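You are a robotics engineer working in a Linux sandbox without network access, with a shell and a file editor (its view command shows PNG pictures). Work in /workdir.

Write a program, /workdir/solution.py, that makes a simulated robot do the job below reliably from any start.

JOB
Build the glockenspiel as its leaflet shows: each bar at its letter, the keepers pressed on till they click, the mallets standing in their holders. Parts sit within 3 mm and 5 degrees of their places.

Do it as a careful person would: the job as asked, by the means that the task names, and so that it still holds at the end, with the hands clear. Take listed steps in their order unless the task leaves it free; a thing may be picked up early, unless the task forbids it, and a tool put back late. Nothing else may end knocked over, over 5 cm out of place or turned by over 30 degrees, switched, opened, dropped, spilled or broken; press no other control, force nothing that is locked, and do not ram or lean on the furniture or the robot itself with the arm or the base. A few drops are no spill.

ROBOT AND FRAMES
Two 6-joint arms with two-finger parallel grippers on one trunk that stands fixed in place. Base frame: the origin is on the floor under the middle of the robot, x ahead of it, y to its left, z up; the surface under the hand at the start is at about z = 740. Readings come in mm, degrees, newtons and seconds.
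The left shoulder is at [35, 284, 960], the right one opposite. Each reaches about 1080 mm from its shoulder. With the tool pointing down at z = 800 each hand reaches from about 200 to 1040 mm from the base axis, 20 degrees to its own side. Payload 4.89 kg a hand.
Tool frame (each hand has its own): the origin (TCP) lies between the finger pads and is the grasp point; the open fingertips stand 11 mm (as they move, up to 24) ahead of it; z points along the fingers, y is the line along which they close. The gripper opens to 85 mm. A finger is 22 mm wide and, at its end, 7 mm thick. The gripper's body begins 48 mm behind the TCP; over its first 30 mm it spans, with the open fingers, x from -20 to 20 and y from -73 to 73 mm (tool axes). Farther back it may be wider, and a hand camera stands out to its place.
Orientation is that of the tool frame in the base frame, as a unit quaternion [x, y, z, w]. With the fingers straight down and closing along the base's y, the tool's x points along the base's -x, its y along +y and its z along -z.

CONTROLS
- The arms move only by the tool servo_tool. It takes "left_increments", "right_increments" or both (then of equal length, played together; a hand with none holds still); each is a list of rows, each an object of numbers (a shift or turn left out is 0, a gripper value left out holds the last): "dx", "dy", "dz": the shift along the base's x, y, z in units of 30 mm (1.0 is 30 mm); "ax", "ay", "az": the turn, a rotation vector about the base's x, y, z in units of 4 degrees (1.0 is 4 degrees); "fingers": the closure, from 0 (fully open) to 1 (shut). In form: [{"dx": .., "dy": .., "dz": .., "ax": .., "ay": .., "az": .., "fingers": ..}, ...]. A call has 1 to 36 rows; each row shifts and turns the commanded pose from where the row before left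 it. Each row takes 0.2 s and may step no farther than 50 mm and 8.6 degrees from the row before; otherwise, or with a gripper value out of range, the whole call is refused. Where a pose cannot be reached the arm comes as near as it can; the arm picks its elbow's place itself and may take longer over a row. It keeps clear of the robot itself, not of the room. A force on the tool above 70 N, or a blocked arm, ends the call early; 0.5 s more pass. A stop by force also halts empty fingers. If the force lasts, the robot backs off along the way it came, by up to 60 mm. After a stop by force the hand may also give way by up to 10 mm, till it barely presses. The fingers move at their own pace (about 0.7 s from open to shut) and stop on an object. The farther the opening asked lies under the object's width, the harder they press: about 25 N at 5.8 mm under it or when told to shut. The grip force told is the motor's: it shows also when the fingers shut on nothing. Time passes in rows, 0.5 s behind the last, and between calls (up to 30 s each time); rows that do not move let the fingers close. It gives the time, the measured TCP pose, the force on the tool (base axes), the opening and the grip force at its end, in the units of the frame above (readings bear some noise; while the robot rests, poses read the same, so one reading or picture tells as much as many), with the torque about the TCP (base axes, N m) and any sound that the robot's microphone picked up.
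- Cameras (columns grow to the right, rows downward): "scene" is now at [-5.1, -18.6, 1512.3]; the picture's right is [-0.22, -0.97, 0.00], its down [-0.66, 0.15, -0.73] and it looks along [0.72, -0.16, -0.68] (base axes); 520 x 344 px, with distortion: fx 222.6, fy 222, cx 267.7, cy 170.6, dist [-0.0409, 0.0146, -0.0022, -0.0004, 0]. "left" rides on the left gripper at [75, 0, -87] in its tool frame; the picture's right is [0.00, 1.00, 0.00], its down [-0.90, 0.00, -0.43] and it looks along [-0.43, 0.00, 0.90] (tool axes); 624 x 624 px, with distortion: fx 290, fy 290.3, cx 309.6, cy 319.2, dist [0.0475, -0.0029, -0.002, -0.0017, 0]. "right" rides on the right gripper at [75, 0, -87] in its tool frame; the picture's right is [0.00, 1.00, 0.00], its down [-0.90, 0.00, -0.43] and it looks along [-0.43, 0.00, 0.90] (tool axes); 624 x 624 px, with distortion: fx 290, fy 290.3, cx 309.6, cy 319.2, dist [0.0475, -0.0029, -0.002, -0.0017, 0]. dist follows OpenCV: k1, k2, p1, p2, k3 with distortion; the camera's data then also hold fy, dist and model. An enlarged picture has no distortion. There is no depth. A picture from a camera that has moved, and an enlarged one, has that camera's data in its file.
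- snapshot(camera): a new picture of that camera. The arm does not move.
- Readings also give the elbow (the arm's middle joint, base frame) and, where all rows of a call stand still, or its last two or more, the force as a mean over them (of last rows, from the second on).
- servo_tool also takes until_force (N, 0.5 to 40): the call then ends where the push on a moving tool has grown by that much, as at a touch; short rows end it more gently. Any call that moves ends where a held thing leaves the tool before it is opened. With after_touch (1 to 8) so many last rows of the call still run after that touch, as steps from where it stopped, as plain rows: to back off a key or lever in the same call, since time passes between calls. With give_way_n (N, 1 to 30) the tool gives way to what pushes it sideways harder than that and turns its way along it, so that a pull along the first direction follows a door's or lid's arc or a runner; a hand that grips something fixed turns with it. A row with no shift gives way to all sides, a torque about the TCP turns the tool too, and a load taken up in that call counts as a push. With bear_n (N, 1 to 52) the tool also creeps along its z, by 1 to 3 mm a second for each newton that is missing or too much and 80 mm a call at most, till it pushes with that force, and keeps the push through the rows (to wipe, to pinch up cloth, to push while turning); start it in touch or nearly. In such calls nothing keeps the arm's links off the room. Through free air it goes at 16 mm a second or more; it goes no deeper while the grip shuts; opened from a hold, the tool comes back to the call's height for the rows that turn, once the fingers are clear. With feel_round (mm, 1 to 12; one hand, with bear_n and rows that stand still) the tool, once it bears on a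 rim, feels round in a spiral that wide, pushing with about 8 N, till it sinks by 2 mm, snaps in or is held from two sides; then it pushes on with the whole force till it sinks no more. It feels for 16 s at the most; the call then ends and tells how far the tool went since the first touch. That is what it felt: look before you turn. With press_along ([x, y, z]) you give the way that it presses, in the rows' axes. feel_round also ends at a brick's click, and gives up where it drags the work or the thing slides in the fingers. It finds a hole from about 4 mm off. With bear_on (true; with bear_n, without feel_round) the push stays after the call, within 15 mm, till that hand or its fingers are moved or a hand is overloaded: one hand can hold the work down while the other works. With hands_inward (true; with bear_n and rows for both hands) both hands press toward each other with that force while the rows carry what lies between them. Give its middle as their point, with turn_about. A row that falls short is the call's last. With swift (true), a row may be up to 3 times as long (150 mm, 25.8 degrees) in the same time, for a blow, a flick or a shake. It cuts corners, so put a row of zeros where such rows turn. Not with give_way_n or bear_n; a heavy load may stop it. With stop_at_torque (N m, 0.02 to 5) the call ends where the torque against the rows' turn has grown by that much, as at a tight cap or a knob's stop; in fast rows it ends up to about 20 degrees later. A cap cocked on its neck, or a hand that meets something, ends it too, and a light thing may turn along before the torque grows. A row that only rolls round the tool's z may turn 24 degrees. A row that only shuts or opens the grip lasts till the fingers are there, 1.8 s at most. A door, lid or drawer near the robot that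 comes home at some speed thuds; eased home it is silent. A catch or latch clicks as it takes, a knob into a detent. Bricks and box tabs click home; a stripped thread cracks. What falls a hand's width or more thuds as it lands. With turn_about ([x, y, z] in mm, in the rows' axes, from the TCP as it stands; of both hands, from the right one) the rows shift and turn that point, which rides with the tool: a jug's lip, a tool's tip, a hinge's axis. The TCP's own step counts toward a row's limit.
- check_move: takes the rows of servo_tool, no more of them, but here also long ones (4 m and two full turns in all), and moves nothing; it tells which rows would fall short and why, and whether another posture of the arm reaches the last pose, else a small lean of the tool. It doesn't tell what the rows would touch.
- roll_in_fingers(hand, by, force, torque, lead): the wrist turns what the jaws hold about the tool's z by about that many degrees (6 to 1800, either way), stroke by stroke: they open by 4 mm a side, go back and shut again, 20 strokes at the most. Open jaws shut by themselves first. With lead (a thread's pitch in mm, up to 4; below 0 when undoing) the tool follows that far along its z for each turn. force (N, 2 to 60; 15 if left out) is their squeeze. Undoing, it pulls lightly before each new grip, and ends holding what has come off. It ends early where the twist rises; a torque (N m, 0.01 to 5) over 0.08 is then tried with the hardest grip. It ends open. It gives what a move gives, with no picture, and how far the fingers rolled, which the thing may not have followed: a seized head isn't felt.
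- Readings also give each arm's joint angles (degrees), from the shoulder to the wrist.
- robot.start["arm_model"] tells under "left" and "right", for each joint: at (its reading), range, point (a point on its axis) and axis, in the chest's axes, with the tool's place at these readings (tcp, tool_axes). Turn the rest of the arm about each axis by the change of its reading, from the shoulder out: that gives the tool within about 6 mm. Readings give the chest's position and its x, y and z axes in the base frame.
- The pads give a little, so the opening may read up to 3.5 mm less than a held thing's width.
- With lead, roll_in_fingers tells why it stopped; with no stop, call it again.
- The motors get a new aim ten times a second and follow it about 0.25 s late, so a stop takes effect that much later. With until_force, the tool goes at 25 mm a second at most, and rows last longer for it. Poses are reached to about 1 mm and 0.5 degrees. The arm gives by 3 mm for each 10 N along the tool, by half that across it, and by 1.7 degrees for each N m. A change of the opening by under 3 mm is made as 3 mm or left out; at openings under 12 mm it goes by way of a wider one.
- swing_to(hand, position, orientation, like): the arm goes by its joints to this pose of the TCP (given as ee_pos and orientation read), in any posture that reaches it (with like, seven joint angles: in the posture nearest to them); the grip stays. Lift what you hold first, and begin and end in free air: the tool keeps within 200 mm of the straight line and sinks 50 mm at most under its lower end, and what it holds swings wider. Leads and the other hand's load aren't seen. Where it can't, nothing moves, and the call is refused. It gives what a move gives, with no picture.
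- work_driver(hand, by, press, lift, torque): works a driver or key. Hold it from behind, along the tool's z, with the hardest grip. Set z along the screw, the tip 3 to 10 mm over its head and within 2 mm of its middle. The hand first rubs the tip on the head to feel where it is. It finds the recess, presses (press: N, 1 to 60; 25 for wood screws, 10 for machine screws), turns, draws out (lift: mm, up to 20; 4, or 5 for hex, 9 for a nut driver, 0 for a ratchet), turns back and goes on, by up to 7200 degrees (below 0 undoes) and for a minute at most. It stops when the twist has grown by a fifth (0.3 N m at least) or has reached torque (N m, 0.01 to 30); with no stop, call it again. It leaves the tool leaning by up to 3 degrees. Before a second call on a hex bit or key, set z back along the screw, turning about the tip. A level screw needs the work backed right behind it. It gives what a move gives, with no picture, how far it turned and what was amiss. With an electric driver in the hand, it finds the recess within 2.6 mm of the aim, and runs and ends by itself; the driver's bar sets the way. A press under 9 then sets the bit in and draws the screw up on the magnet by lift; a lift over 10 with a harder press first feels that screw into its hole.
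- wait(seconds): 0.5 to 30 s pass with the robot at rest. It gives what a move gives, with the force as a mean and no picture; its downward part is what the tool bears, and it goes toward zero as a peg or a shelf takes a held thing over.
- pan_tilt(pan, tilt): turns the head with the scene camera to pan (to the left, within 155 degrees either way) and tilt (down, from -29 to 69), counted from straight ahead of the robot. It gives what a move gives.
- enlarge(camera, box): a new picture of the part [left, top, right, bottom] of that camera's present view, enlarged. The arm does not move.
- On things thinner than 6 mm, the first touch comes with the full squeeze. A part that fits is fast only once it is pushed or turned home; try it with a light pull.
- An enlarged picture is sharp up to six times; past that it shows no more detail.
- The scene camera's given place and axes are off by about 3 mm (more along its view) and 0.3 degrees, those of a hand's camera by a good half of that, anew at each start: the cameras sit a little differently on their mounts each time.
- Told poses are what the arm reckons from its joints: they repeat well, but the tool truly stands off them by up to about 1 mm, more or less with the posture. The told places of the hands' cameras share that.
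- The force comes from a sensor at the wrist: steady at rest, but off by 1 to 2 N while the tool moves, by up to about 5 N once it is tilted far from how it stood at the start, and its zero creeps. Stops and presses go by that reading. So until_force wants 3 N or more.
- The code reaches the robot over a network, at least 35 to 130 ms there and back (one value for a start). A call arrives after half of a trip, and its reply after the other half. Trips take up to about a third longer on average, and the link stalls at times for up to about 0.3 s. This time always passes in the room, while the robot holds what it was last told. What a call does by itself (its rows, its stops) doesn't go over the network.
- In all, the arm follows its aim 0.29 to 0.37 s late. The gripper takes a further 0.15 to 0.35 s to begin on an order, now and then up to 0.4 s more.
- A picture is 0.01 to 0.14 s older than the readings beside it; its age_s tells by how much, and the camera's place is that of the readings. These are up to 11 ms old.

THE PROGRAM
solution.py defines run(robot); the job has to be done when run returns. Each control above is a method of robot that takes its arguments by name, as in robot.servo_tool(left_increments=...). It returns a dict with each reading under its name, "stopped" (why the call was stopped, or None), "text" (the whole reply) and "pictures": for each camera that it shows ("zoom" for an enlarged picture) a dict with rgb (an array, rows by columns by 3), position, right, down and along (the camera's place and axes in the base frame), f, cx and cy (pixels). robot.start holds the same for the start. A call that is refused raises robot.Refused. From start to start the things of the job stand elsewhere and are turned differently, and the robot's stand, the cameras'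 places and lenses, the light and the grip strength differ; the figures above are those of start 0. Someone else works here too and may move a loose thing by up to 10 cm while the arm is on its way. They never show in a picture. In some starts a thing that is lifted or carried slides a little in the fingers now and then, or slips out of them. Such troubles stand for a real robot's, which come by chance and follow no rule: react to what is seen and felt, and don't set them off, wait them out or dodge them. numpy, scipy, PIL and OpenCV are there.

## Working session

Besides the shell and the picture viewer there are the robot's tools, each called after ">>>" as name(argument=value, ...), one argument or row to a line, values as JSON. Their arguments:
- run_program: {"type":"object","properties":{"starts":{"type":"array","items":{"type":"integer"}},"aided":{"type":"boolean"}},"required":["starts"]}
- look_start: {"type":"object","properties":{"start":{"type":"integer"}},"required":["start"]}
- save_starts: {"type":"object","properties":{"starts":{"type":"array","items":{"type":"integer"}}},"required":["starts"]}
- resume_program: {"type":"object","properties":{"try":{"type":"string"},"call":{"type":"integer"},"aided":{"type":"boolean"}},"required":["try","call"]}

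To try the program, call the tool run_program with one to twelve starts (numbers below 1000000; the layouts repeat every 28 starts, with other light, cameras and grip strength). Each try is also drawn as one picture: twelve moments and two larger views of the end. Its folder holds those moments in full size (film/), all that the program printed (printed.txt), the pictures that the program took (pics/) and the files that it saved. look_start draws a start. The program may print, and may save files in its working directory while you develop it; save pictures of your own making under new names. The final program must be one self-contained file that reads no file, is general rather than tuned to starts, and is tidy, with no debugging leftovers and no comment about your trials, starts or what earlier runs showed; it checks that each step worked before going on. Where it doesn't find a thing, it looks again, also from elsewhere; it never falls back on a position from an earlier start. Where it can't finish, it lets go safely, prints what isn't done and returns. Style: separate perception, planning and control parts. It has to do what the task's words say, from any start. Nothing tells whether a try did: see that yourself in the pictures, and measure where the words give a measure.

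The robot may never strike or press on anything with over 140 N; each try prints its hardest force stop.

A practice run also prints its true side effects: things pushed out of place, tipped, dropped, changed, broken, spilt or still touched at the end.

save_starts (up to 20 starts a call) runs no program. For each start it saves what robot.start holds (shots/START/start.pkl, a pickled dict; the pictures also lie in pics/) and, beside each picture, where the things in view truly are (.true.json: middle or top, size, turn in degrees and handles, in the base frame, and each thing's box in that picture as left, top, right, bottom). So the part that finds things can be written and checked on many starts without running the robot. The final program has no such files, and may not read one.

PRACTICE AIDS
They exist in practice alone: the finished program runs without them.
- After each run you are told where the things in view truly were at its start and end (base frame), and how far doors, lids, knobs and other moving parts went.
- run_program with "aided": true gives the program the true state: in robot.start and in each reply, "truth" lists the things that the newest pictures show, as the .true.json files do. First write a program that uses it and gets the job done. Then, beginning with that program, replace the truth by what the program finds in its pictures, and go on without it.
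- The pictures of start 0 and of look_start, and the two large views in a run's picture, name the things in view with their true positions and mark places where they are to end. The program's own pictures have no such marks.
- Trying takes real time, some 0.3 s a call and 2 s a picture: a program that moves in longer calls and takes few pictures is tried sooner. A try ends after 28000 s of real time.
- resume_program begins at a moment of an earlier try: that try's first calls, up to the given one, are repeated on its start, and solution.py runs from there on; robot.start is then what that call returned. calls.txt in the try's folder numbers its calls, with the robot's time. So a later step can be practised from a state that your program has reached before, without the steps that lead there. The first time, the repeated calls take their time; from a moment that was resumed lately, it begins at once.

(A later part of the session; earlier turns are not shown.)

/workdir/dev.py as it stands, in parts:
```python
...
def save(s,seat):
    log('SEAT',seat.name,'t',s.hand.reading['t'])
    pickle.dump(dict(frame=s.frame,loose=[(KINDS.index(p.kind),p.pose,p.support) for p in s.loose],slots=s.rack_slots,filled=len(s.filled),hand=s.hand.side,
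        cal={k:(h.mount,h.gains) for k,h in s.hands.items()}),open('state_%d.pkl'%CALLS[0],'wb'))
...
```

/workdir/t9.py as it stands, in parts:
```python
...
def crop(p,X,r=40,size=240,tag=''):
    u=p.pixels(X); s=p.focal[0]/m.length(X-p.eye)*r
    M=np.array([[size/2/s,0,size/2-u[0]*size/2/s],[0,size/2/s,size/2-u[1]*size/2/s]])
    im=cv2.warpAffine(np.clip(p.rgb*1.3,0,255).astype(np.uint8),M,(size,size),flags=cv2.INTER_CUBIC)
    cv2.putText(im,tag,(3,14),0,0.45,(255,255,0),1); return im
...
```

>>> run_program(
  starts=[172,173,174,175,176,177,178,179,180,181,182,183],
)

```text
start 172: the program ran to its end; ended at 1018 s after 551 calls; force stops 0; side effects: none; picture: runs/094_start172/film.png
truly, at the start (base frame, mm): felt strip middle [763.0, -264.0, 753.0], turned -90.0 degrees; mallet middle [652.0, -243.0, 761.0], turned 0.0 degrees; felt strip middle [726.0, -264.0, 753.0], turned -90.0 degrees; mallet middle [687.0, -275.0, 761.0], turned 180.0 degrees; low c note bar middle [829.0, 23.0, 758.0], turned 0.0 degrees; d note bar middle [886.0, -551.0, 758.0], turned 0.0 degrees; e note bar middle [943.0, 23.0, 758.0], turned 0.0 degrees; f note bar middle [772.0, -551.0, 758.0], turned 0.0 degrees; g note bar middle [772.0, 23.0, 758.0], turned 0.0 degrees; a note bar middle [943.0, -551.0, 758.0], turned 0.0 degrees; b note bar middle [886.0, 23.0, 758.0], turned 0.0 degrees; high c note bar middle [829.0, -551.0, 758.0], turned 0.0 degrees; rubber keeper middle [699.0, -132.0, 755.0], turned 62.0 degrees; rubber keeper middle [703.0, -445.0, 755.0], turned -70.0 degrees; rubber keeper middle [668.0, -6.0, 755.0], turned -90.0 degrees; rubber keeper middle [653.0, -549.0, 755.0], turned 36.0 degrees
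truly, at the end (base frame, mm): felt strip middle [939.0, -244.0, 785.0], turned -93.0 degrees; mallet middle [913.0, -425.0, 869.0], turned 18.0 degrees; felt strip middle [841.0, -244.0, 785.0], turned -87.0 degrees; mallet middle [861.0, -426.0, 869.0], turned 161.0 degrees; low c note bar middle [890.0, -111.0, 792.0], turned 90.0 degrees; d note bar middle [889.0, -150.0, 792.0], turned 90.0 degrees; e note bar middle [889.0, -188.0, 792.0], turned -91.0 degrees; f note bar middle [890.0, -225.0, 792.0], turned 90.0 degrees; g note bar middle [890.0, -263.0, 792.0], turned 90.0 degrees; a note bar middle [891.0, -301.0, 792.0], turned -90.0 degrees; b note bar middle [890.0, -339.0, 792.0], turned -90.0 degrees; high c note bar middle [891.0, -378.0, 792.0], turned 90.0 degrees; rubber keeper middle [931.0, -150.0, 802.0], turned 66.0 degrees; rubber keeper middle [929.0, -188.0, 802.0], turned -90.0 degrees; rubber keeper middle [934.0, -112.0, 802.0], turned 2.0 degrees; rubber keeper middle [928.0, -226.0, 802.0], turned -26.0 degrees
The glockenspiel is built.

start 173: the program ran to its end; ended at 1197 s after 622 calls; force stops 0; side effects: none; picture: runs/094_start173/film.png
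truly, at the start (base frame, mm): felt strip middle [813.0, -164.0, 753.0], turned -90.0 degrees; mallet middle [702.0, -143.0, 761.0], turned 0.0 degrees; felt strip middle [776.0, -164.0, 753.0], turned -90.0 degrees; mallet middle [737.0, -175.0, 761.0], turned 180.0 degrees; low c note bar middle [879.0, 123.0, 758.0], turned 0.0 degrees; d note bar middle [936.0, -451.0, 758.0], turned 0.0 degrees; e note bar middle [993.0, 123.0, 758.0], turned 0.0 degrees; f note bar middle [822.0, -451.0, 758.0], turned 0.0 degrees; g note bar middle [822.0, 123.0, 758.0], turned 0.0 degrees; a note bar middle [993.0, -451.0, 758.0], turned 0.0 degrees; b note bar middle [936.0, 123.0, 758.0], turned 0.0 degrees; high c note bar middle [879.0, -451.0, 758.0], turned 0.0 degrees; rubber keeper middle [752.0, 72.0, 755.0], turned 129.0 degrees; rubber keeper middle [769.0, -404.0, 755.0], turned 175.0 degrees; rubber keeper middle [709.0, 120.0, 755.0], turned -98.0 degrees; rubber keeper middle [718.0, -422.0, 755.0], turned -90.0 degrees
truly, at the end (base frame, mm): felt strip middle [990.0, -144.0, 785.0], turned -93.0 degrees; mallet middle [963.0, -326.0, 869.0], turned 15.0 degrees; felt strip middle [892.0, -144.0, 785.0], turned -87.0 degrees; mallet middle [911.0, -326.0, 869.0], turned 164.0 degrees; low c note bar middle [942.0, -12.0, 792.0], turned 90.0 degrees; d note bar middle [942.0, -50.0, 792.0], turned -90.0 degrees; e note bar middle [941.0, -88.0, 792.0], turned -90.0 degrees; f note bar middle [942.0, -127.0, 792.0], turned -90.0 degrees; g note bar middle [941.0, -164.0, 792.0], turned -90.0 degrees; a note bar middle [942.0, -202.0, 792.0], turned 90.0 degrees; b note bar middle [942.0, -240.0, 792.0], turned -90.0 degrees; high c note bar middle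 [942.0, -279.0, 792.0], turned -90.0 degrees; rubber keeper middle [983.0, -50.0, 802.0], turned 127.0 degrees; rubber keeper middle [980.0, -88.0, 802.0], turned -93.0 degrees; rubber keeper middle [985.0, -12.0, 802.0], turned -108.0 degrees; rubber keeper middle [979.0, -126.0, 802.0], turned -1.0 degrees
keeper of G: the keeper is no longer where it was
The glockenspiel is built.

start 174: the program ran to its end; ended at 1398 s after 701 calls; force stops 0; side effects: none; picture: runs/094_start174/film.png
truly, at the start (base frame, mm): felt strip middle [763.0, -164.0, 753.0], turned -90.0 degrees; mallet middle [652.0, -143.0, 761.0], turned 0.0 degrees; felt strip middle [726.0, -164.0, 753.0], turned -90.0 degrees; mallet middle [687.0, -175.0, 761.0], turned 180.0 degrees; low c note bar middle [829.0, 123.0, 758.0], turned 0.0 degrees; d note bar middle [886.0, -451.0, 758.0], turned 0.0 degrees; e note bar middle [943.0, 123.0, 758.0], turned 0.0 degrees; f note bar middle [772.0, -451.0, 758.0], turned 0.0 degrees; g note bar middle [772.0, 123.0, 758.0], turned 0.0 degrees; a note bar middle [943.0, -451.0, 758.0], turned 0.0 degrees; b note bar middle [886.0, 123.0, 758.0], turned 0.0 degrees; high c note bar middle [829.0, -451.0, 758.0], turned 0.0 degrees; rubber keeper middle [720.0, 46.0, 755.0], turned -48.0 degrees; rubber keeper middle [681.0, 71.0, 755.0], turned -7.0 degrees; rubber keeper middle [668.0, -422.0, 755.0], turned -90.0 degrees; rubber keeper middle [736.0, 94.0, 755.0], turned -131.0 degrees
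truly, at the end (base frame, mm): felt strip middle [939.0, -142.0, 785.0], turned -93.0 degrees; mallet middle [913.0, -324.0, 869.0], turned 17.0 degrees; felt strip middle [841.0, -143.0, 785.0], turned -87.0 degrees; mallet middle [861.0, -325.0, 869.0], turned 165.0 degrees; low c note bar middle [890.0, -10.0, 792.0], turned -90.0 degrees; d note bar middle [890.0, -49.0, 792.0], turned 90.0 degrees; e note bar middle [890.0, -86.0, 792.0], turned -90.0 degrees; f note bar middle [890.0, -124.0, 792.0], turned 90.0 degrees; g note bar middle [890.0, -162.0, 792.0], turned 90.0 degrees; a note bar middle [890.0, -200.0, 792.0], turned -90.0 degrees; b note bar middle [890.0, -239.0, 792.0], turned -89.0 degrees; high c note bar middle [891.0, -277.0, 792.0], turned -90.0 degrees; rubber keeper middle [932.0, -48.0, 802.0], turned -47.0 degrees; rubber keeper middle [930.0, -86.0, 802.0], turned -10.0 degrees; rubber keeper middle [934.0, -10.0, 802.0], turned -114.0 degrees; rubber keeper middle [929.0, -124.0, 802.0], turned -28.0 degrees
F bar: a move was stopped: stopped in row 6 (right hand): the held thing left the tool; the commanded pose is now the measured one
high C bar: the high C bar slipped out of the fingers
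high C bar: a move was stopped: stopped in row 1 (right hand): the held thing left the tool; the commanded pose is now the measured one
high C bar: the fingers missed the high C bar
high C bar: a move was stopped: stopped in row 9 (right hand): the held thing left the tool; the commanded pose is now the measured one
The glockenspiel is built.

start 175: the program ran to its end; ended at 1087 s after 586 calls; force stops 0; side effects: none; picture: runs/094_start175/film.png
truly, at the start (base frame, mm): felt strip middle [763.0, -214.0, 753.0], turned -90.0 degrees; mallet middle [652.0, -193.0, 761.0], turned 0.0 degrees; felt strip middle [726.0, -214.0, 753.0], turned -90.0 degrees; mallet middle [687.0, -225.0, 761.0], turned 180.0 degrees; low c note bar middle [829.0, 73.0, 758.0], turned 0.0 degrees; d note bar middle [886.0, -501.0, 758.0], turned 0.0 degrees; e note bar middle [943.0, 73.0, 758.0], turned 0.0 degrees; f note bar middle [772.0, -501.0, 758.0], turned 0.0 degrees; g note bar middle [772.0, 73.0, 758.0], turned 0.0 degrees; a note bar middle [943.0, -501.0, 758.0], turned 0.0 degrees; b note bar middle [886.0, 73.0, 758.0], turned 0.0 degrees; high c note bar middle [829.0, -501.0, 758.0], turned 0.0 degrees; rubber keeper middle [699.0, -41.0, 755.0], turned -23.0 degrees; rubber keeper middle [702.0, -450.0, 755.0], turned -122.0 degrees; rubber keeper middle [668.0, 44.0, 755.0], turned -90.0 degrees; rubber keeper middle [649.0, -495.0, 755.0], turned 78.0 degrees
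truly, at the end (base frame, mm): felt strip middle [940.0, -194.0, 785.0], turned -93.0 degrees; mallet middle [914.0, -376.0, 869.0], turned 14.0 degrees; felt strip middle [842.0, -194.0, 785.0], turned -87.0 degrees; mallet middle [861.0, -376.0, 869.0], turned 165.0 degrees; low c note bar middle [892.0, -61.0, 792.0], turned -90.0 degrees; d note bar middle [892.0, -99.0, 792.0], turned 90.0 degrees; e note bar middle [892.0, -137.0, 792.0], turned -90.0 degrees; f note bar middle [891.0, -175.0, 792.0], turned 90.0 degrees; g note bar middle [891.0, -215.0, 792.0], turned 90.0 degrees; a note bar middle [891.0, -251.0, 792.0], turned 90.0 degrees; b note bar middle [891.0, -289.0, 792.0], turned -90.0 degrees; high c note bar middle [891.0, -329.0, 792.0], turned 90.0 degrees; rubber keeper middle [933.0, -100.0, 802.0], turned -23.0 degrees; rubber keeper middle [931.0, -138.0, 802.0], turned -90.0 degrees; rubber keeper middle [936.0, -62.0, 802.0], turned -136.0 degrees; rubber keeper middle [930.0, -176.0, 802.0], turned -152.0 degrees
F bar: a move was stopped: stopped in row 6 (right hand): the held thing left the tool; the commanded pose is now the measured one
The glockenspiel is built.

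start 176: the program ran to its end; ended at 1143 s after 613 calls; force stops 0; side effects: none; picture: runs/094_start176/film.png
truly, at the start (base frame, mm): felt strip middle [813.0, -64.0, 753.0], turned -90.0 degrees; mallet middle [702.0, -43.0, 761.0], turned 0.0 degrees; felt strip middle [776.0, -64.0, 753.0], turned -90.0 degrees; mallet middle [737.0, -75.0, 761.0], turned 180.0 degrees; low c note bar middle [879.0, 223.0, 758.0], turned 0.0 degrees; d note bar middle [936.0, -351.0, 758.0], turned 0.0 degrees; e note bar middle [993.0, 223.0, 758.0], turned 0.0 degrees; f note bar middle [822.0, -351.0, 758.0], turned 0.0 degrees; g note bar middle [822.0, 223.0, 758.0], turned 0.0 degrees; a note bar middle [993.0, -351.0, 758.0], turned 0.0 degrees; b note bar middle [936.0, 223.0, 758.0], turned 0.0 degrees; high c note bar middle [879.0, -351.0, 758.0], turned 0.0 degrees; rubber keeper middle [745.0, 85.0, 755.0], turned -8.0 degrees; rubber keeper middle [780.0, -268.0, 755.0], turned 104.0 degrees; rubber keeper middle [718.0, 194.0, 755.0], turned -90.0 degrees; rubber keeper middle [718.0, -322.0, 755.0], turned -90.0 degrees
truly, at the end (base frame, mm): felt strip middle [990.0, -45.0, 785.0], turned 87.0 degrees; mallet middle [963.0, -227.0, 869.0], turned 18.0 degrees; felt strip middle [891.0, -45.0, 785.0], turned -87.0 degrees; mallet middle [911.0, -227.0, 869.0], turned 164.0 degrees; low c note bar middle [940.0, 88.0, 792.0], turned 90.0 degrees; d note bar middle [941.0, 49.0, 792.0], turned -90.0 degrees; e note bar middle [941.0, 12.0, 792.0], turned 90.0 degrees; f note bar middle [940.0, -26.0, 792.0], turned 90.0 degrees; g note bar middle [940.0, -65.0, 792.0], turned 91.0 degrees; a note bar middle [940.0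, -102.0, 792.0], turned 90.0 degrees; b note bar middle [941.0, -140.0, 792.0], turned 90.0 degrees; high c note bar middle [941.0, -178.0, 792.0], turned 90.0 degrees; rubber keeper middle [982.0, 50.0, 802.0], turned -12.0 degrees; rubber keeper middle [980.0, 12.0, 802.0], turned -89.0 degrees; rubber keeper middle [985.0, 88.0, 802.0], turned -83.0 degrees; rubber keeper middle [979.0, -26.0, 802.0], turned 56.0 degrees
keeper of A: the keeper is no longer where it was
keeper of A: a move was stopped: stopped in row 9 (right hand): the held thing left the tool; the commanded pose is now the measured one
The glockenspiel is built.

start 177: the program ran to its end; ended at 1101 s after 580 calls; force stops 0; side effects: none; picture: runs/094_start177/film.png
truly, at the start (base frame, mm): felt strip middle [763.0, -264.0, 753.0], turned -90.0 degrees; mallet middle [652.0, -243.0, 761.0], turned 0.0 degrees; felt strip middle [726.0, -264.0, 753.0], turned -90.0 degrees; mallet middle [687.0, -275.0, 761.0], turned 180.0 degrees; low c note bar middle [829.0, 23.0, 758.0], turned 0.0 degrees; d note bar middle [886.0, -551.0, 758.0], turned 0.0 degrees; e note bar middle [943.0, 23.0, 758.0], turned 0.0 degrees; f note bar middle [772.0, -551.0, 758.0], turned 0.0 degrees; g note bar middle [772.0, 23.0, 758.0], turned 0.0 degrees; a note bar middle [943.0, -551.0, 758.0], turned 0.0 degrees; b note bar middle [886.0, 23.0, 758.0], turned 0.0 degrees; high c note bar middle [829.0, -551.0, 758.0], turned 0.0 degrees; rubber keeper middle [689.0, -113.0, 755.0], turned 178.0 degrees; rubber keeper middle [737.0, -477.0, 755.0], turned 139.0 degrees; rubber keeper middle [668.0, -6.0, 755.0], turned -90.0 degrees; rubber keeper middle [668.0, -522.0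, 755.0], turned -90.0 degrees
truly, at the end (base frame, mm): felt strip middle [939.0, -242.0, 785.0], turned -92.0 degrees; mallet middle [912.0, -424.0, 869.0], turned 17.0 degrees; felt strip middle [841.0, -243.0, 785.0], turned -87.0 degrees; mallet middle [861.0, -425.0, 869.0], turned 163.0 degrees; low c note bar middle [890.0, -111.0, 792.0], turned -90.0 degrees; d note bar middle [889.0, -149.0, 792.0], turned -90.0 degrees; e note bar middle [889.0, -186.0, 792.0], turned -90.0 degrees; f note bar middle [890.0, -224.0, 792.0], turned -90.0 degrees; g note bar middle [890.0, -263.0, 792.0], turned -89.0 degrees; a note bar middle [891.0, -300.0, 792.0], turned -89.0 degrees; b note bar middle [890.0, -338.0, 792.0], turned -90.0 degrees; high c note bar middle [890.0, -377.0, 792.0], turned -89.0 degrees; rubber keeper middle [931.0, -148.0, 802.0], turned 178.0 degrees; rubber keeper middle [929.0, -186.0, 802.0], turned -92.0 degrees; rubber keeper middle [933.0, -110.0, 802.0], turned 38.0 degrees; rubber keeper middle [928.0, -224.0, 802.0], turned 175.0 degrees
G bar: the G bar slipped out of the fingers
The glockenspiel is built.

start 178: the program ran to its end; ended at 1067 s after 557 calls; force stops 0; side effects: none; picture: runs/094_start178/film.png
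truly, at the start (base frame, mm): felt strip middle [763.0, -114.0, 753.0], turned -90.0 degrees; mallet middle [652.0, -93.0, 761.0], turned 0.0 degrees; felt strip middle [726.0, -114.0, 753.0], turned -90.0 degrees; mallet middle [687.0, -125.0, 761.0], turned 180.0 degrees; low c note bar middle [829.0, 173.0, 758.0], turned 0.0 degrees; d note bar middle [886.0, -401.0, 758.0], turned 0.0 degrees; e note bar middle [943.0, 173.0, 758.0], turned 0.0 degrees; f note bar middle [772.0, -401.0, 758.0], turned 0.0 degrees; g note bar middle [772.0, 173.0, 758.0], turned 0.0 degrees; a note bar middle [943.0, -401.0, 758.0], turned 0.0 degrees; b note bar middle [886.0, 173.0, 758.0], turned 0.0 degrees; high c note bar middle [829.0, -401.0, 758.0], turned 0.0 degrees; rubber keeper middle [683.0, 49.0, 755.0], turned 167.0 degrees; rubber keeper middle [740.0, -288.0, 755.0], turned 37.0 degrees; rubber keeper middle [659.0, 78.0, 755.0], turned -22.0 degrees; rubber keeper middle [663.0, -333.0, 755.0], turned -82.0 degrees
truly, at the end (base frame, mm): felt strip middle [939.0, -92.0, 785.0], turned -93.0 degrees; mallet middle [912.0, -274.0, 869.0], turned 17.0 degrees; felt strip middle [840.0, -92.0, 785.0], turned -87.0 degrees; mallet middle [861.0, -274.0, 869.0], turned 165.0 degrees; low c note bar middle [889.0, 41.0, 792.0], turned 90.0 degrees; d note bar middle [889.0, 2.0, 792.0], turned -90.0 degrees; e note bar middle [889.0, -35.0, 792.0], turned -90.0 degrees; f note bar middle [889.0, -73.0, 792.0], turned -90.0 degrees; g note bar middle [891.0, -111.0, 792.0], turned -90.0 degrees; a note bar middle [890.0, -149.0, 792.0], turned -90.0 degrees; b note bar middle [890.0, -187.0, 792.0], turned -90.0 degrees; high c note bar middle [890.0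, -226.0, 792.0], turned -90.0 degrees; rubber keeper middle [934.0, 40.0, 802.0], turned 166.0 degrees; rubber keeper middle [931.0, 2.0, 802.0], turned -23.0 degrees; rubber keeper middle [929.0, -36.0, 802.0], turned -11.0 degrees; rubber keeper middle [928.0, -74.0, 802.0], turned -151.0 degrees
The glockenspiel is built.

start 179: the program ran to its end; ended at 1162 s after 601 calls; force stops 0; side effects: none; picture: runs/094_start179/film.png
truly, at the start (base frame, mm): felt strip middle [813.0, -214.0, 753.0], turned -90.0 degrees; mallet middle [702.0, -193.0, 761.0], turned 0.0 degrees; felt strip middle [776.0, -214.0, 753.0], turned -90.0 degrees; mallet middle [737.0, -225.0, 761.0], turned 180.0 degrees; low c note bar middle [879.0, 73.0, 758.0], turned 0.0 degrees; d note bar middle [936.0, -501.0, 758.0], turned 0.0 degrees; e note bar middle [993.0, 73.0, 758.0], turned 0.0 degrees; f note bar middle [822.0, -501.0, 758.0], turned 0.0 degrees; g note bar middle [822.0, 73.0, 758.0], turned 0.0 degrees; a note bar middle [993.0, -501.0, 758.0], turned 0.0 degrees; b note bar middle [936.0, 73.0, 758.0], turned 0.0 degrees; high c note bar middle [879.0, -501.0, 758.0], turned 0.0 degrees; rubber keeper middle [737.0, -1.0, 755.0], turned 32.0 degrees; rubber keeper middle [780.0, -391.0, 755.0], turned 127.0 degrees; rubber keeper middle [718.0, 44.0, 755.0], turned -90.0 degrees; rubber keeper middle [718.0, -472.0, 755.0], turned -90.0 degrees
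truly, at the end (base frame, mm): felt strip middle [990.0, -194.0, 785.0], turned -93.0 degrees; mallet middle [962.0, -376.0, 869.0], turned 16.0 degrees; felt strip middle [891.0, -194.0, 785.0], turned -87.0 degrees; mallet middle [911.0, -376.0, 869.0], turned 165.0 degrees; low c note bar middle [941.0, -61.0, 792.0], turned -90.0 degrees; d note bar middle [940.0, -100.0, 792.0], turned -90.0 degrees; e note bar middle [941.0, -137.0, 792.0], turned -90.0 degrees; f note bar middle [941.0, -175.0, 792.0], turned -90.0 degrees; g note bar middle [940.0, -214.0, 792.0], turned -90.0 degrees; a note bar middle [940.0, -251.0, 792.0], turned 90.0 degrees; b note bar middle [941.0, -289.0, 792.0], turned -90.0 degrees; high c note bar middle [941.0, -329.0, 792.0], turned -90.0 degrees; rubber keeper middle [982.0, -100.0, 802.0], turned 29.0 degrees; rubber keeper middle [980.0, -138.0, 802.0], turned -74.0 degrees; rubber keeper middle [985.0, -62.0, 802.0], turned -90.0 degrees; rubber keeper middle [979.0, -176.0, 802.0], turned -152.0 degrees
The glockenspiel is built.

start 180: the program ran to its end; ended at 990 s after 556 calls; force stops 0; side effects: none; picture: runs/094_start180/film.png
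truly, at the start (base frame, mm): felt strip middle [813.0, -264.0, 753.0], turned -90.0 degrees; mallet middle [702.0, -243.0, 761.0], turned 0.0 degrees; felt strip middle [776.0, -264.0, 753.0], turned -90.0 degrees; mallet middle [737.0, -275.0, 761.0], turned -180.0 degrees; low c note bar middle [879.0, 23.0, 758.0], turned 0.0 degrees; d note bar middle [936.0, -551.0, 758.0], turned 0.0 degrees; e note bar middle [993.0, 23.0, 758.0], turned 0.0 degrees; f note bar middle [822.0, -551.0, 758.0], turned 0.0 degrees; g note bar middle [822.0, 23.0, 758.0], turned 0.0 degrees; a note bar middle [993.0, -551.0, 758.0], turned 0.0 degrees; b note bar middle [936.0, 23.0, 758.0], turned 0.0 degrees; high c note bar middle [879.0, -551.0, 758.0], turned 0.0 degrees; rubber keeper middle [771.0, -34.0, 755.0], turned 52.0 degrees; rubber keeper middle [776.0, -435.0, 755.0], turned -156.0 degrees; rubber keeper middle [712.0, 26.0, 755.0], turned 80.0 degrees; rubber keeper middle [734.0, -506.0, 755.0], turned 175.0 degrees
truly, at the end (base frame, mm): felt strip middle [988.0, -243.0, 785.0], turned -93.0 degrees; mallet middle [960.0, -425.0, 869.0], turned 17.0 degrees; felt strip middle [890.0, -242.0, 785.0], turned -88.0 degrees; mallet middle [908.0, -424.0, 869.0], turned 163.0 degrees; low c note bar middle [941.0, -110.0, 792.0], turned -91.0 degrees; d note bar middle [941.0, -148.0, 792.0], turned -90.0 degrees; e note bar middle [940.0, -187.0, 792.0], turned -90.0 degrees; f note bar middle [940.0, -225.0, 792.0], turned -90.0 degrees; g note bar middle [939.0, -263.0, 792.0], turned -91.0 degrees; a note bar middle [939.0, -302.0, 792.0], turned -90.0 degrees; b note bar middle [938.0, -338.0, 792.0], turned -91.0 degrees; high c note bar middle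 [938.0, -376.0, 792.0], turned -90.0 degrees; rubber keeper middle [979.0, -187.0, 802.0], turned 78.0 degrees; rubber keeper middle [985.0, -111.0, 802.0], turned 11.0 degrees; rubber keeper middle [978.0, -225.0, 802.0], turned 136.0 degrees
The glockenspiel is built.

start 181: the program ran to its end; ended at 1036 s after 572 calls; force stops 0; side effects: none; picture: runs/094_start181/film.png
truly, at the start (base frame, mm): felt strip middle [813.0, -64.0, 753.0], turned -90.0 degrees; mallet middle [702.0, -43.0, 761.0], turned 0.0 degrees; felt strip middle [776.0, -64.0, 753.0], turned -90.0 degrees; mallet middle [737.0, -75.0, 761.0], turned 180.0 degrees; low c note bar middle [879.0, 223.0, 758.0], turned 0.0 degrees; d note bar middle [936.0, -351.0, 758.0], turned 0.0 degrees; e note bar middle [993.0, 223.0, 758.0], turned 0.0 degrees; f note bar middle [822.0, -351.0, 758.0], turned 0.0 degrees; g note bar middle [822.0, 223.0, 758.0], turned 0.0 degrees; a note bar middle [993.0, -351.0, 758.0], turned 0.0 degrees; b note bar middle [936.0, 223.0, 758.0], turned 0.0 degrees; high c note bar middle [879.0, -351.0, 758.0], turned 0.0 degrees; rubber keeper middle [775.0, 146.0, 755.0], turned 75.0 degrees; rubber keeper middle [789.0, -278.0, 755.0], turned 14.0 degrees; rubber keeper middle [713.0, 215.0, 755.0], turned -127.0 degrees; rubber keeper middle [705.0, -343.0, 755.0], turned -28.0 degrees
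truly, at the end (base frame, mm): felt strip middle [990.0, -44.0, 785.0], turned -93.0 degrees; mallet middle [961.0, -226.0, 869.0], turned 16.0 degrees; felt strip middle [891.0, -44.0, 785.0], turned -87.0 degrees; mallet middle [910.0, -226.0, 869.0], turned 165.0 degrees; low c note bar middle [940.0, 89.0, 792.0], turned 90.0 degrees; d note bar middle [941.0, 51.0, 792.0], turned -90.0 degrees; e note bar middle [940.0, 13.0, 792.0], turned 90.0 degrees; f note bar middle [940.0, -25.0, 792.0], turned -90.0 degrees; g note bar middle [940.0, -64.0, 792.0], turned 90.0 degrees; a note bar middle [939.0, -102.0, 792.0], turned 90.0 degrees; b note bar middle [940.0, -139.0, 792.0], turned 90.0 degrees; high c note bar middle [941.0, -178.0, 792.0], turned -90.0 degrees; rubber keeper middle [982.0, 50.0, 802.0], turned 72.0 degrees; rubber keeper middle [979.0, 12.0, 802.0], turned -126.0 degrees; rubber keeper middle [984.0, 88.0, 802.0], turned -105.0 degrees; rubber keeper middle [978.0, -26.0, 802.0], turned -149.0 degrees
The glockenspiel is built.

start 182: the program ran to its end; ended at 1117 s after 604 calls; force stops 0; side effects: none; picture: runs/094_start182/film.png
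truly, at the start (base frame, mm): felt strip middle [813.0, -114.0, 753.0], turned -90.0 degrees; mallet middle [702.0, -93.0, 761.0], turned 0.0 degrees; felt strip middle [776.0, -114.0, 753.0], turned -90.0 degrees; mallet middle [737.0, -125.0, 761.0], turned 180.0 degrees; low c note bar middle [879.0, 173.0, 758.0], turned 0.0 degrees; d note bar middle [936.0, -401.0, 758.0], turned 0.0 degrees; e note bar middle [993.0, 173.0, 758.0], turned 0.0 degrees; f note bar middle [822.0, -401.0, 758.0], turned 0.0 degrees; g note bar middle [822.0, 173.0, 758.0], turned 0.0 degrees; a note bar middle [993.0, -401.0, 758.0], turned 0.0 degrees; b note bar middle [936.0, 173.0, 758.0], turned 0.0 degrees; high c note bar middle [879.0, -401.0, 758.0], turned 0.0 degrees; rubber keeper middle [742.0, 14.0, 755.0], turned 49.0 degrees; rubber keeper middle [745.0, -258.0, 755.0], turned -129.0 degrees; rubber keeper middle [712.0, 112.0, 755.0], turned -79.0 degrees; rubber keeper middle [724.0, -346.0, 755.0], turned 153.0 degrees
truly, at the end (base frame, mm): felt strip middle [990.0, -95.0, 785.0], turned -93.0 degrees; mallet middle [962.0, -276.0, 869.0], turned 16.0 degrees; felt strip middle [891.0, -94.0, 785.0], turned -87.0 degrees; mallet middle [910.0, -277.0, 869.0], turned 165.0 degrees; low c note bar middle [940.0, 38.0, 792.0], turned -90.0 degrees; d note bar middle [940.0, 0.0, 792.0], turned 90.0 degrees; e note bar middle [940.0, -38.0, 792.0], turned 90.0 degrees; f note bar middle [940.0, -76.0, 792.0], turned 90.0 degrees; g note bar middle [940.0, -114.0, 792.0], turned -90.0 degrees; a note bar middle [940.0, -152.0, 792.0], turned -90.0 degrees; b note bar middle [940.0, -190.0, 792.0], turned -90.0 degrees; high c note bar middle [940.0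, -229.0, 792.0], turned 90.0 degrees; rubber keeper middle [980.0, -38.0, 802.0], turned 64.0 degrees; rubber keeper middle [983.0, 0.0, 802.0], turned -63.0 degrees; rubber keeper middle [985.0, 38.0, 802.0], turned 5.0 degrees; rubber keeper middle [979.0, -76.0, 802.0], turned -139.0 degrees
The glockenspiel is built.

start 183: the program ran to its end; ended at 1182 s after 677 calls; force stops 0; side effects: none; picture: runs/094_start183/film.png
truly, at the start (base frame, mm): felt strip middle [813.0, -214.0, 753.0], turned -90.0 degrees; mallet middle [702.0, -193.0, 761.0], turned 0.0 degrees; felt strip middle [776.0, -214.0, 753.0], turned -90.0 degrees; mallet middle [737.0, -225.0, 761.0], turned 180.0 degrees; low c note bar middle [879.0, 73.0, 758.0], turned 0.0 degrees; d note bar middle [936.0, -501.0, 758.0], turned 0.0 degrees; e note bar middle [993.0, 73.0, 758.0], turned 0.0 degrees; f note bar middle [822.0, -501.0, 758.0], turned 0.0 degrees; g note bar middle [822.0, 73.0, 758.0], turned 0.0 degrees; a note bar middle [993.0, -501.0, 758.0], turned 0.0 degrees; b note bar middle [936.0, 73.0, 758.0], turned 0.0 degrees; high c note bar middle [879.0, -501.0, 758.0], turned 0.0 degrees; rubber keeper middle [776.0, 19.0, 755.0], turned -76.0 degrees; rubber keeper middle [735.0, -411.0, 755.0], turned 87.0 degrees; rubber keeper middle [718.0, 44.0, 755.0], turned -90.0 degrees; rubber keeper middle [718.0, -472.0, 755.0], turned -90.0 degrees
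truly, at the end (base frame, mm): felt strip middle [991.0, -195.0, 785.0], turned -93.0 degrees; mallet middle [963.0, -376.0, 869.0], turned 16.0 degrees; felt strip middle [892.0, -195.0, 785.0], turned -87.0 degrees; mallet middle [912.0, -377.0, 869.0], turned 164.0 degrees; low c note bar middle [942.0, -62.0, 792.0], turned -90.0 degrees; d note bar middle [940.0, -100.0, 792.0], turned 90.0 degrees; e note bar middle [941.0, -138.0, 792.0], turned -90.0 degrees; f note bar middle [942.0, -176.0, 792.0], turned 90.0 degrees; g note bar middle [942.0, -215.0, 792.0], turned -90.0 degrees; a note bar middle [942.0, -252.0, 792.0], turned 90.0 degrees; b note bar middle [941.0, -290.0, 792.0], turned 90.0 degrees; high c note bar middle [941.0, -329.0, 792.0], turned 89.0 degrees; rubber keeper middle [983.0, -101.0, 802.0], turned -71.0 degrees; rubber keeper middle [980.0, -139.0, 802.0], turned -53.0 degrees; rubber keeper middle [985.0, -63.0, 802.0], turned -89.0 degrees; rubber keeper middle [972.0, -329.0, 802.0], turned -89.0 degrees
B bar: a move was stopped: stopped in row 4 (right hand): the held thing left the tool; the commanded pose is now the measured one
keeper of E: a move was stopped: stopped in row 9 (right hand): the held thing left the tool; the commanded pose is now the measured one
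The glockenspiel is built.
```

```bash
cd /workdir && python3 - <<'E'
import glob,numpy as np
from PIL import Image,ImageDraw
ims=[]
for s in range(172,184):
    f=sorted(glob.glob(f'runs/094_start{s}/pics/*.png'))[-2]
    im=Image.open(f).convert('RGB').crop((0,220,624,624)).resize((520,336)); ImageDraw.Draw(im).text((4,4),str(s),fill=(255,255,0)); ims.append(np.array(im))
Image.fromarray(np.vstack([np.hstack(ims[i:i+3]) for i in range(0,12,3)])).save('v/last.png')
E
echo slips $(cat runs/09[24]_*/printed.txt | grep -c -E "slipped|left the tool") in $(grep -l -E "slipped|left the tool" runs/09[24]_*/printed.txt | wc -l); echo moved $(cat runs/09[24]_*/printed.txt | grep -c "no longer"); echo missed $(cat runs/09[24]_*/printed.txt | grep -c "missed"); cat runs/09[24]_*/printed.txt | grep -c "is built"; cmp solution.py runs/094_start183/solution.py && echo final-is-tested; grep -h -i -c thud runs/09[24]_*/calls.txt | paste -sd' '
```

```text
slips 13 in 8
moved 4
missed 1
24
final-is-tested
0 0 0 0 0 0 0 0 0 0 0 0 0 0 0 0 0 0 0 0 0 0 0 0
```

View /workdir/v/last.png

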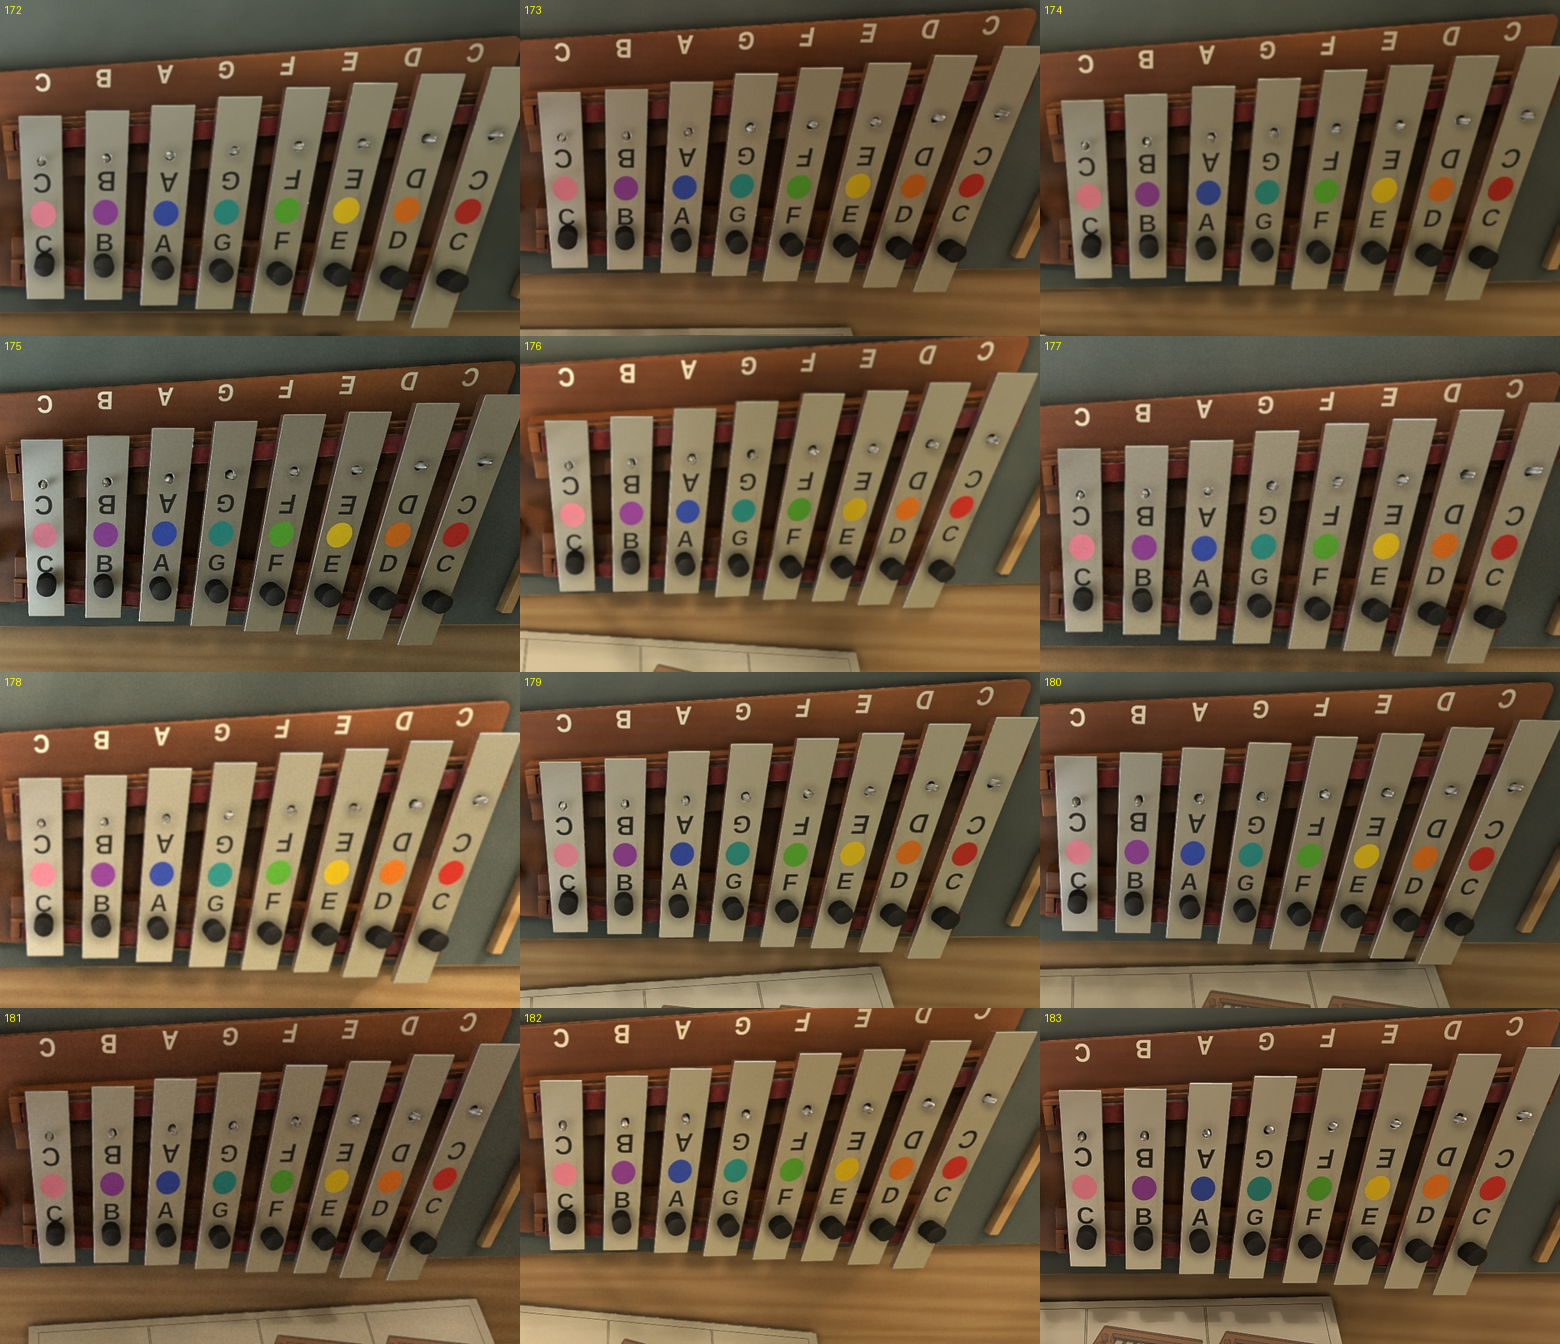

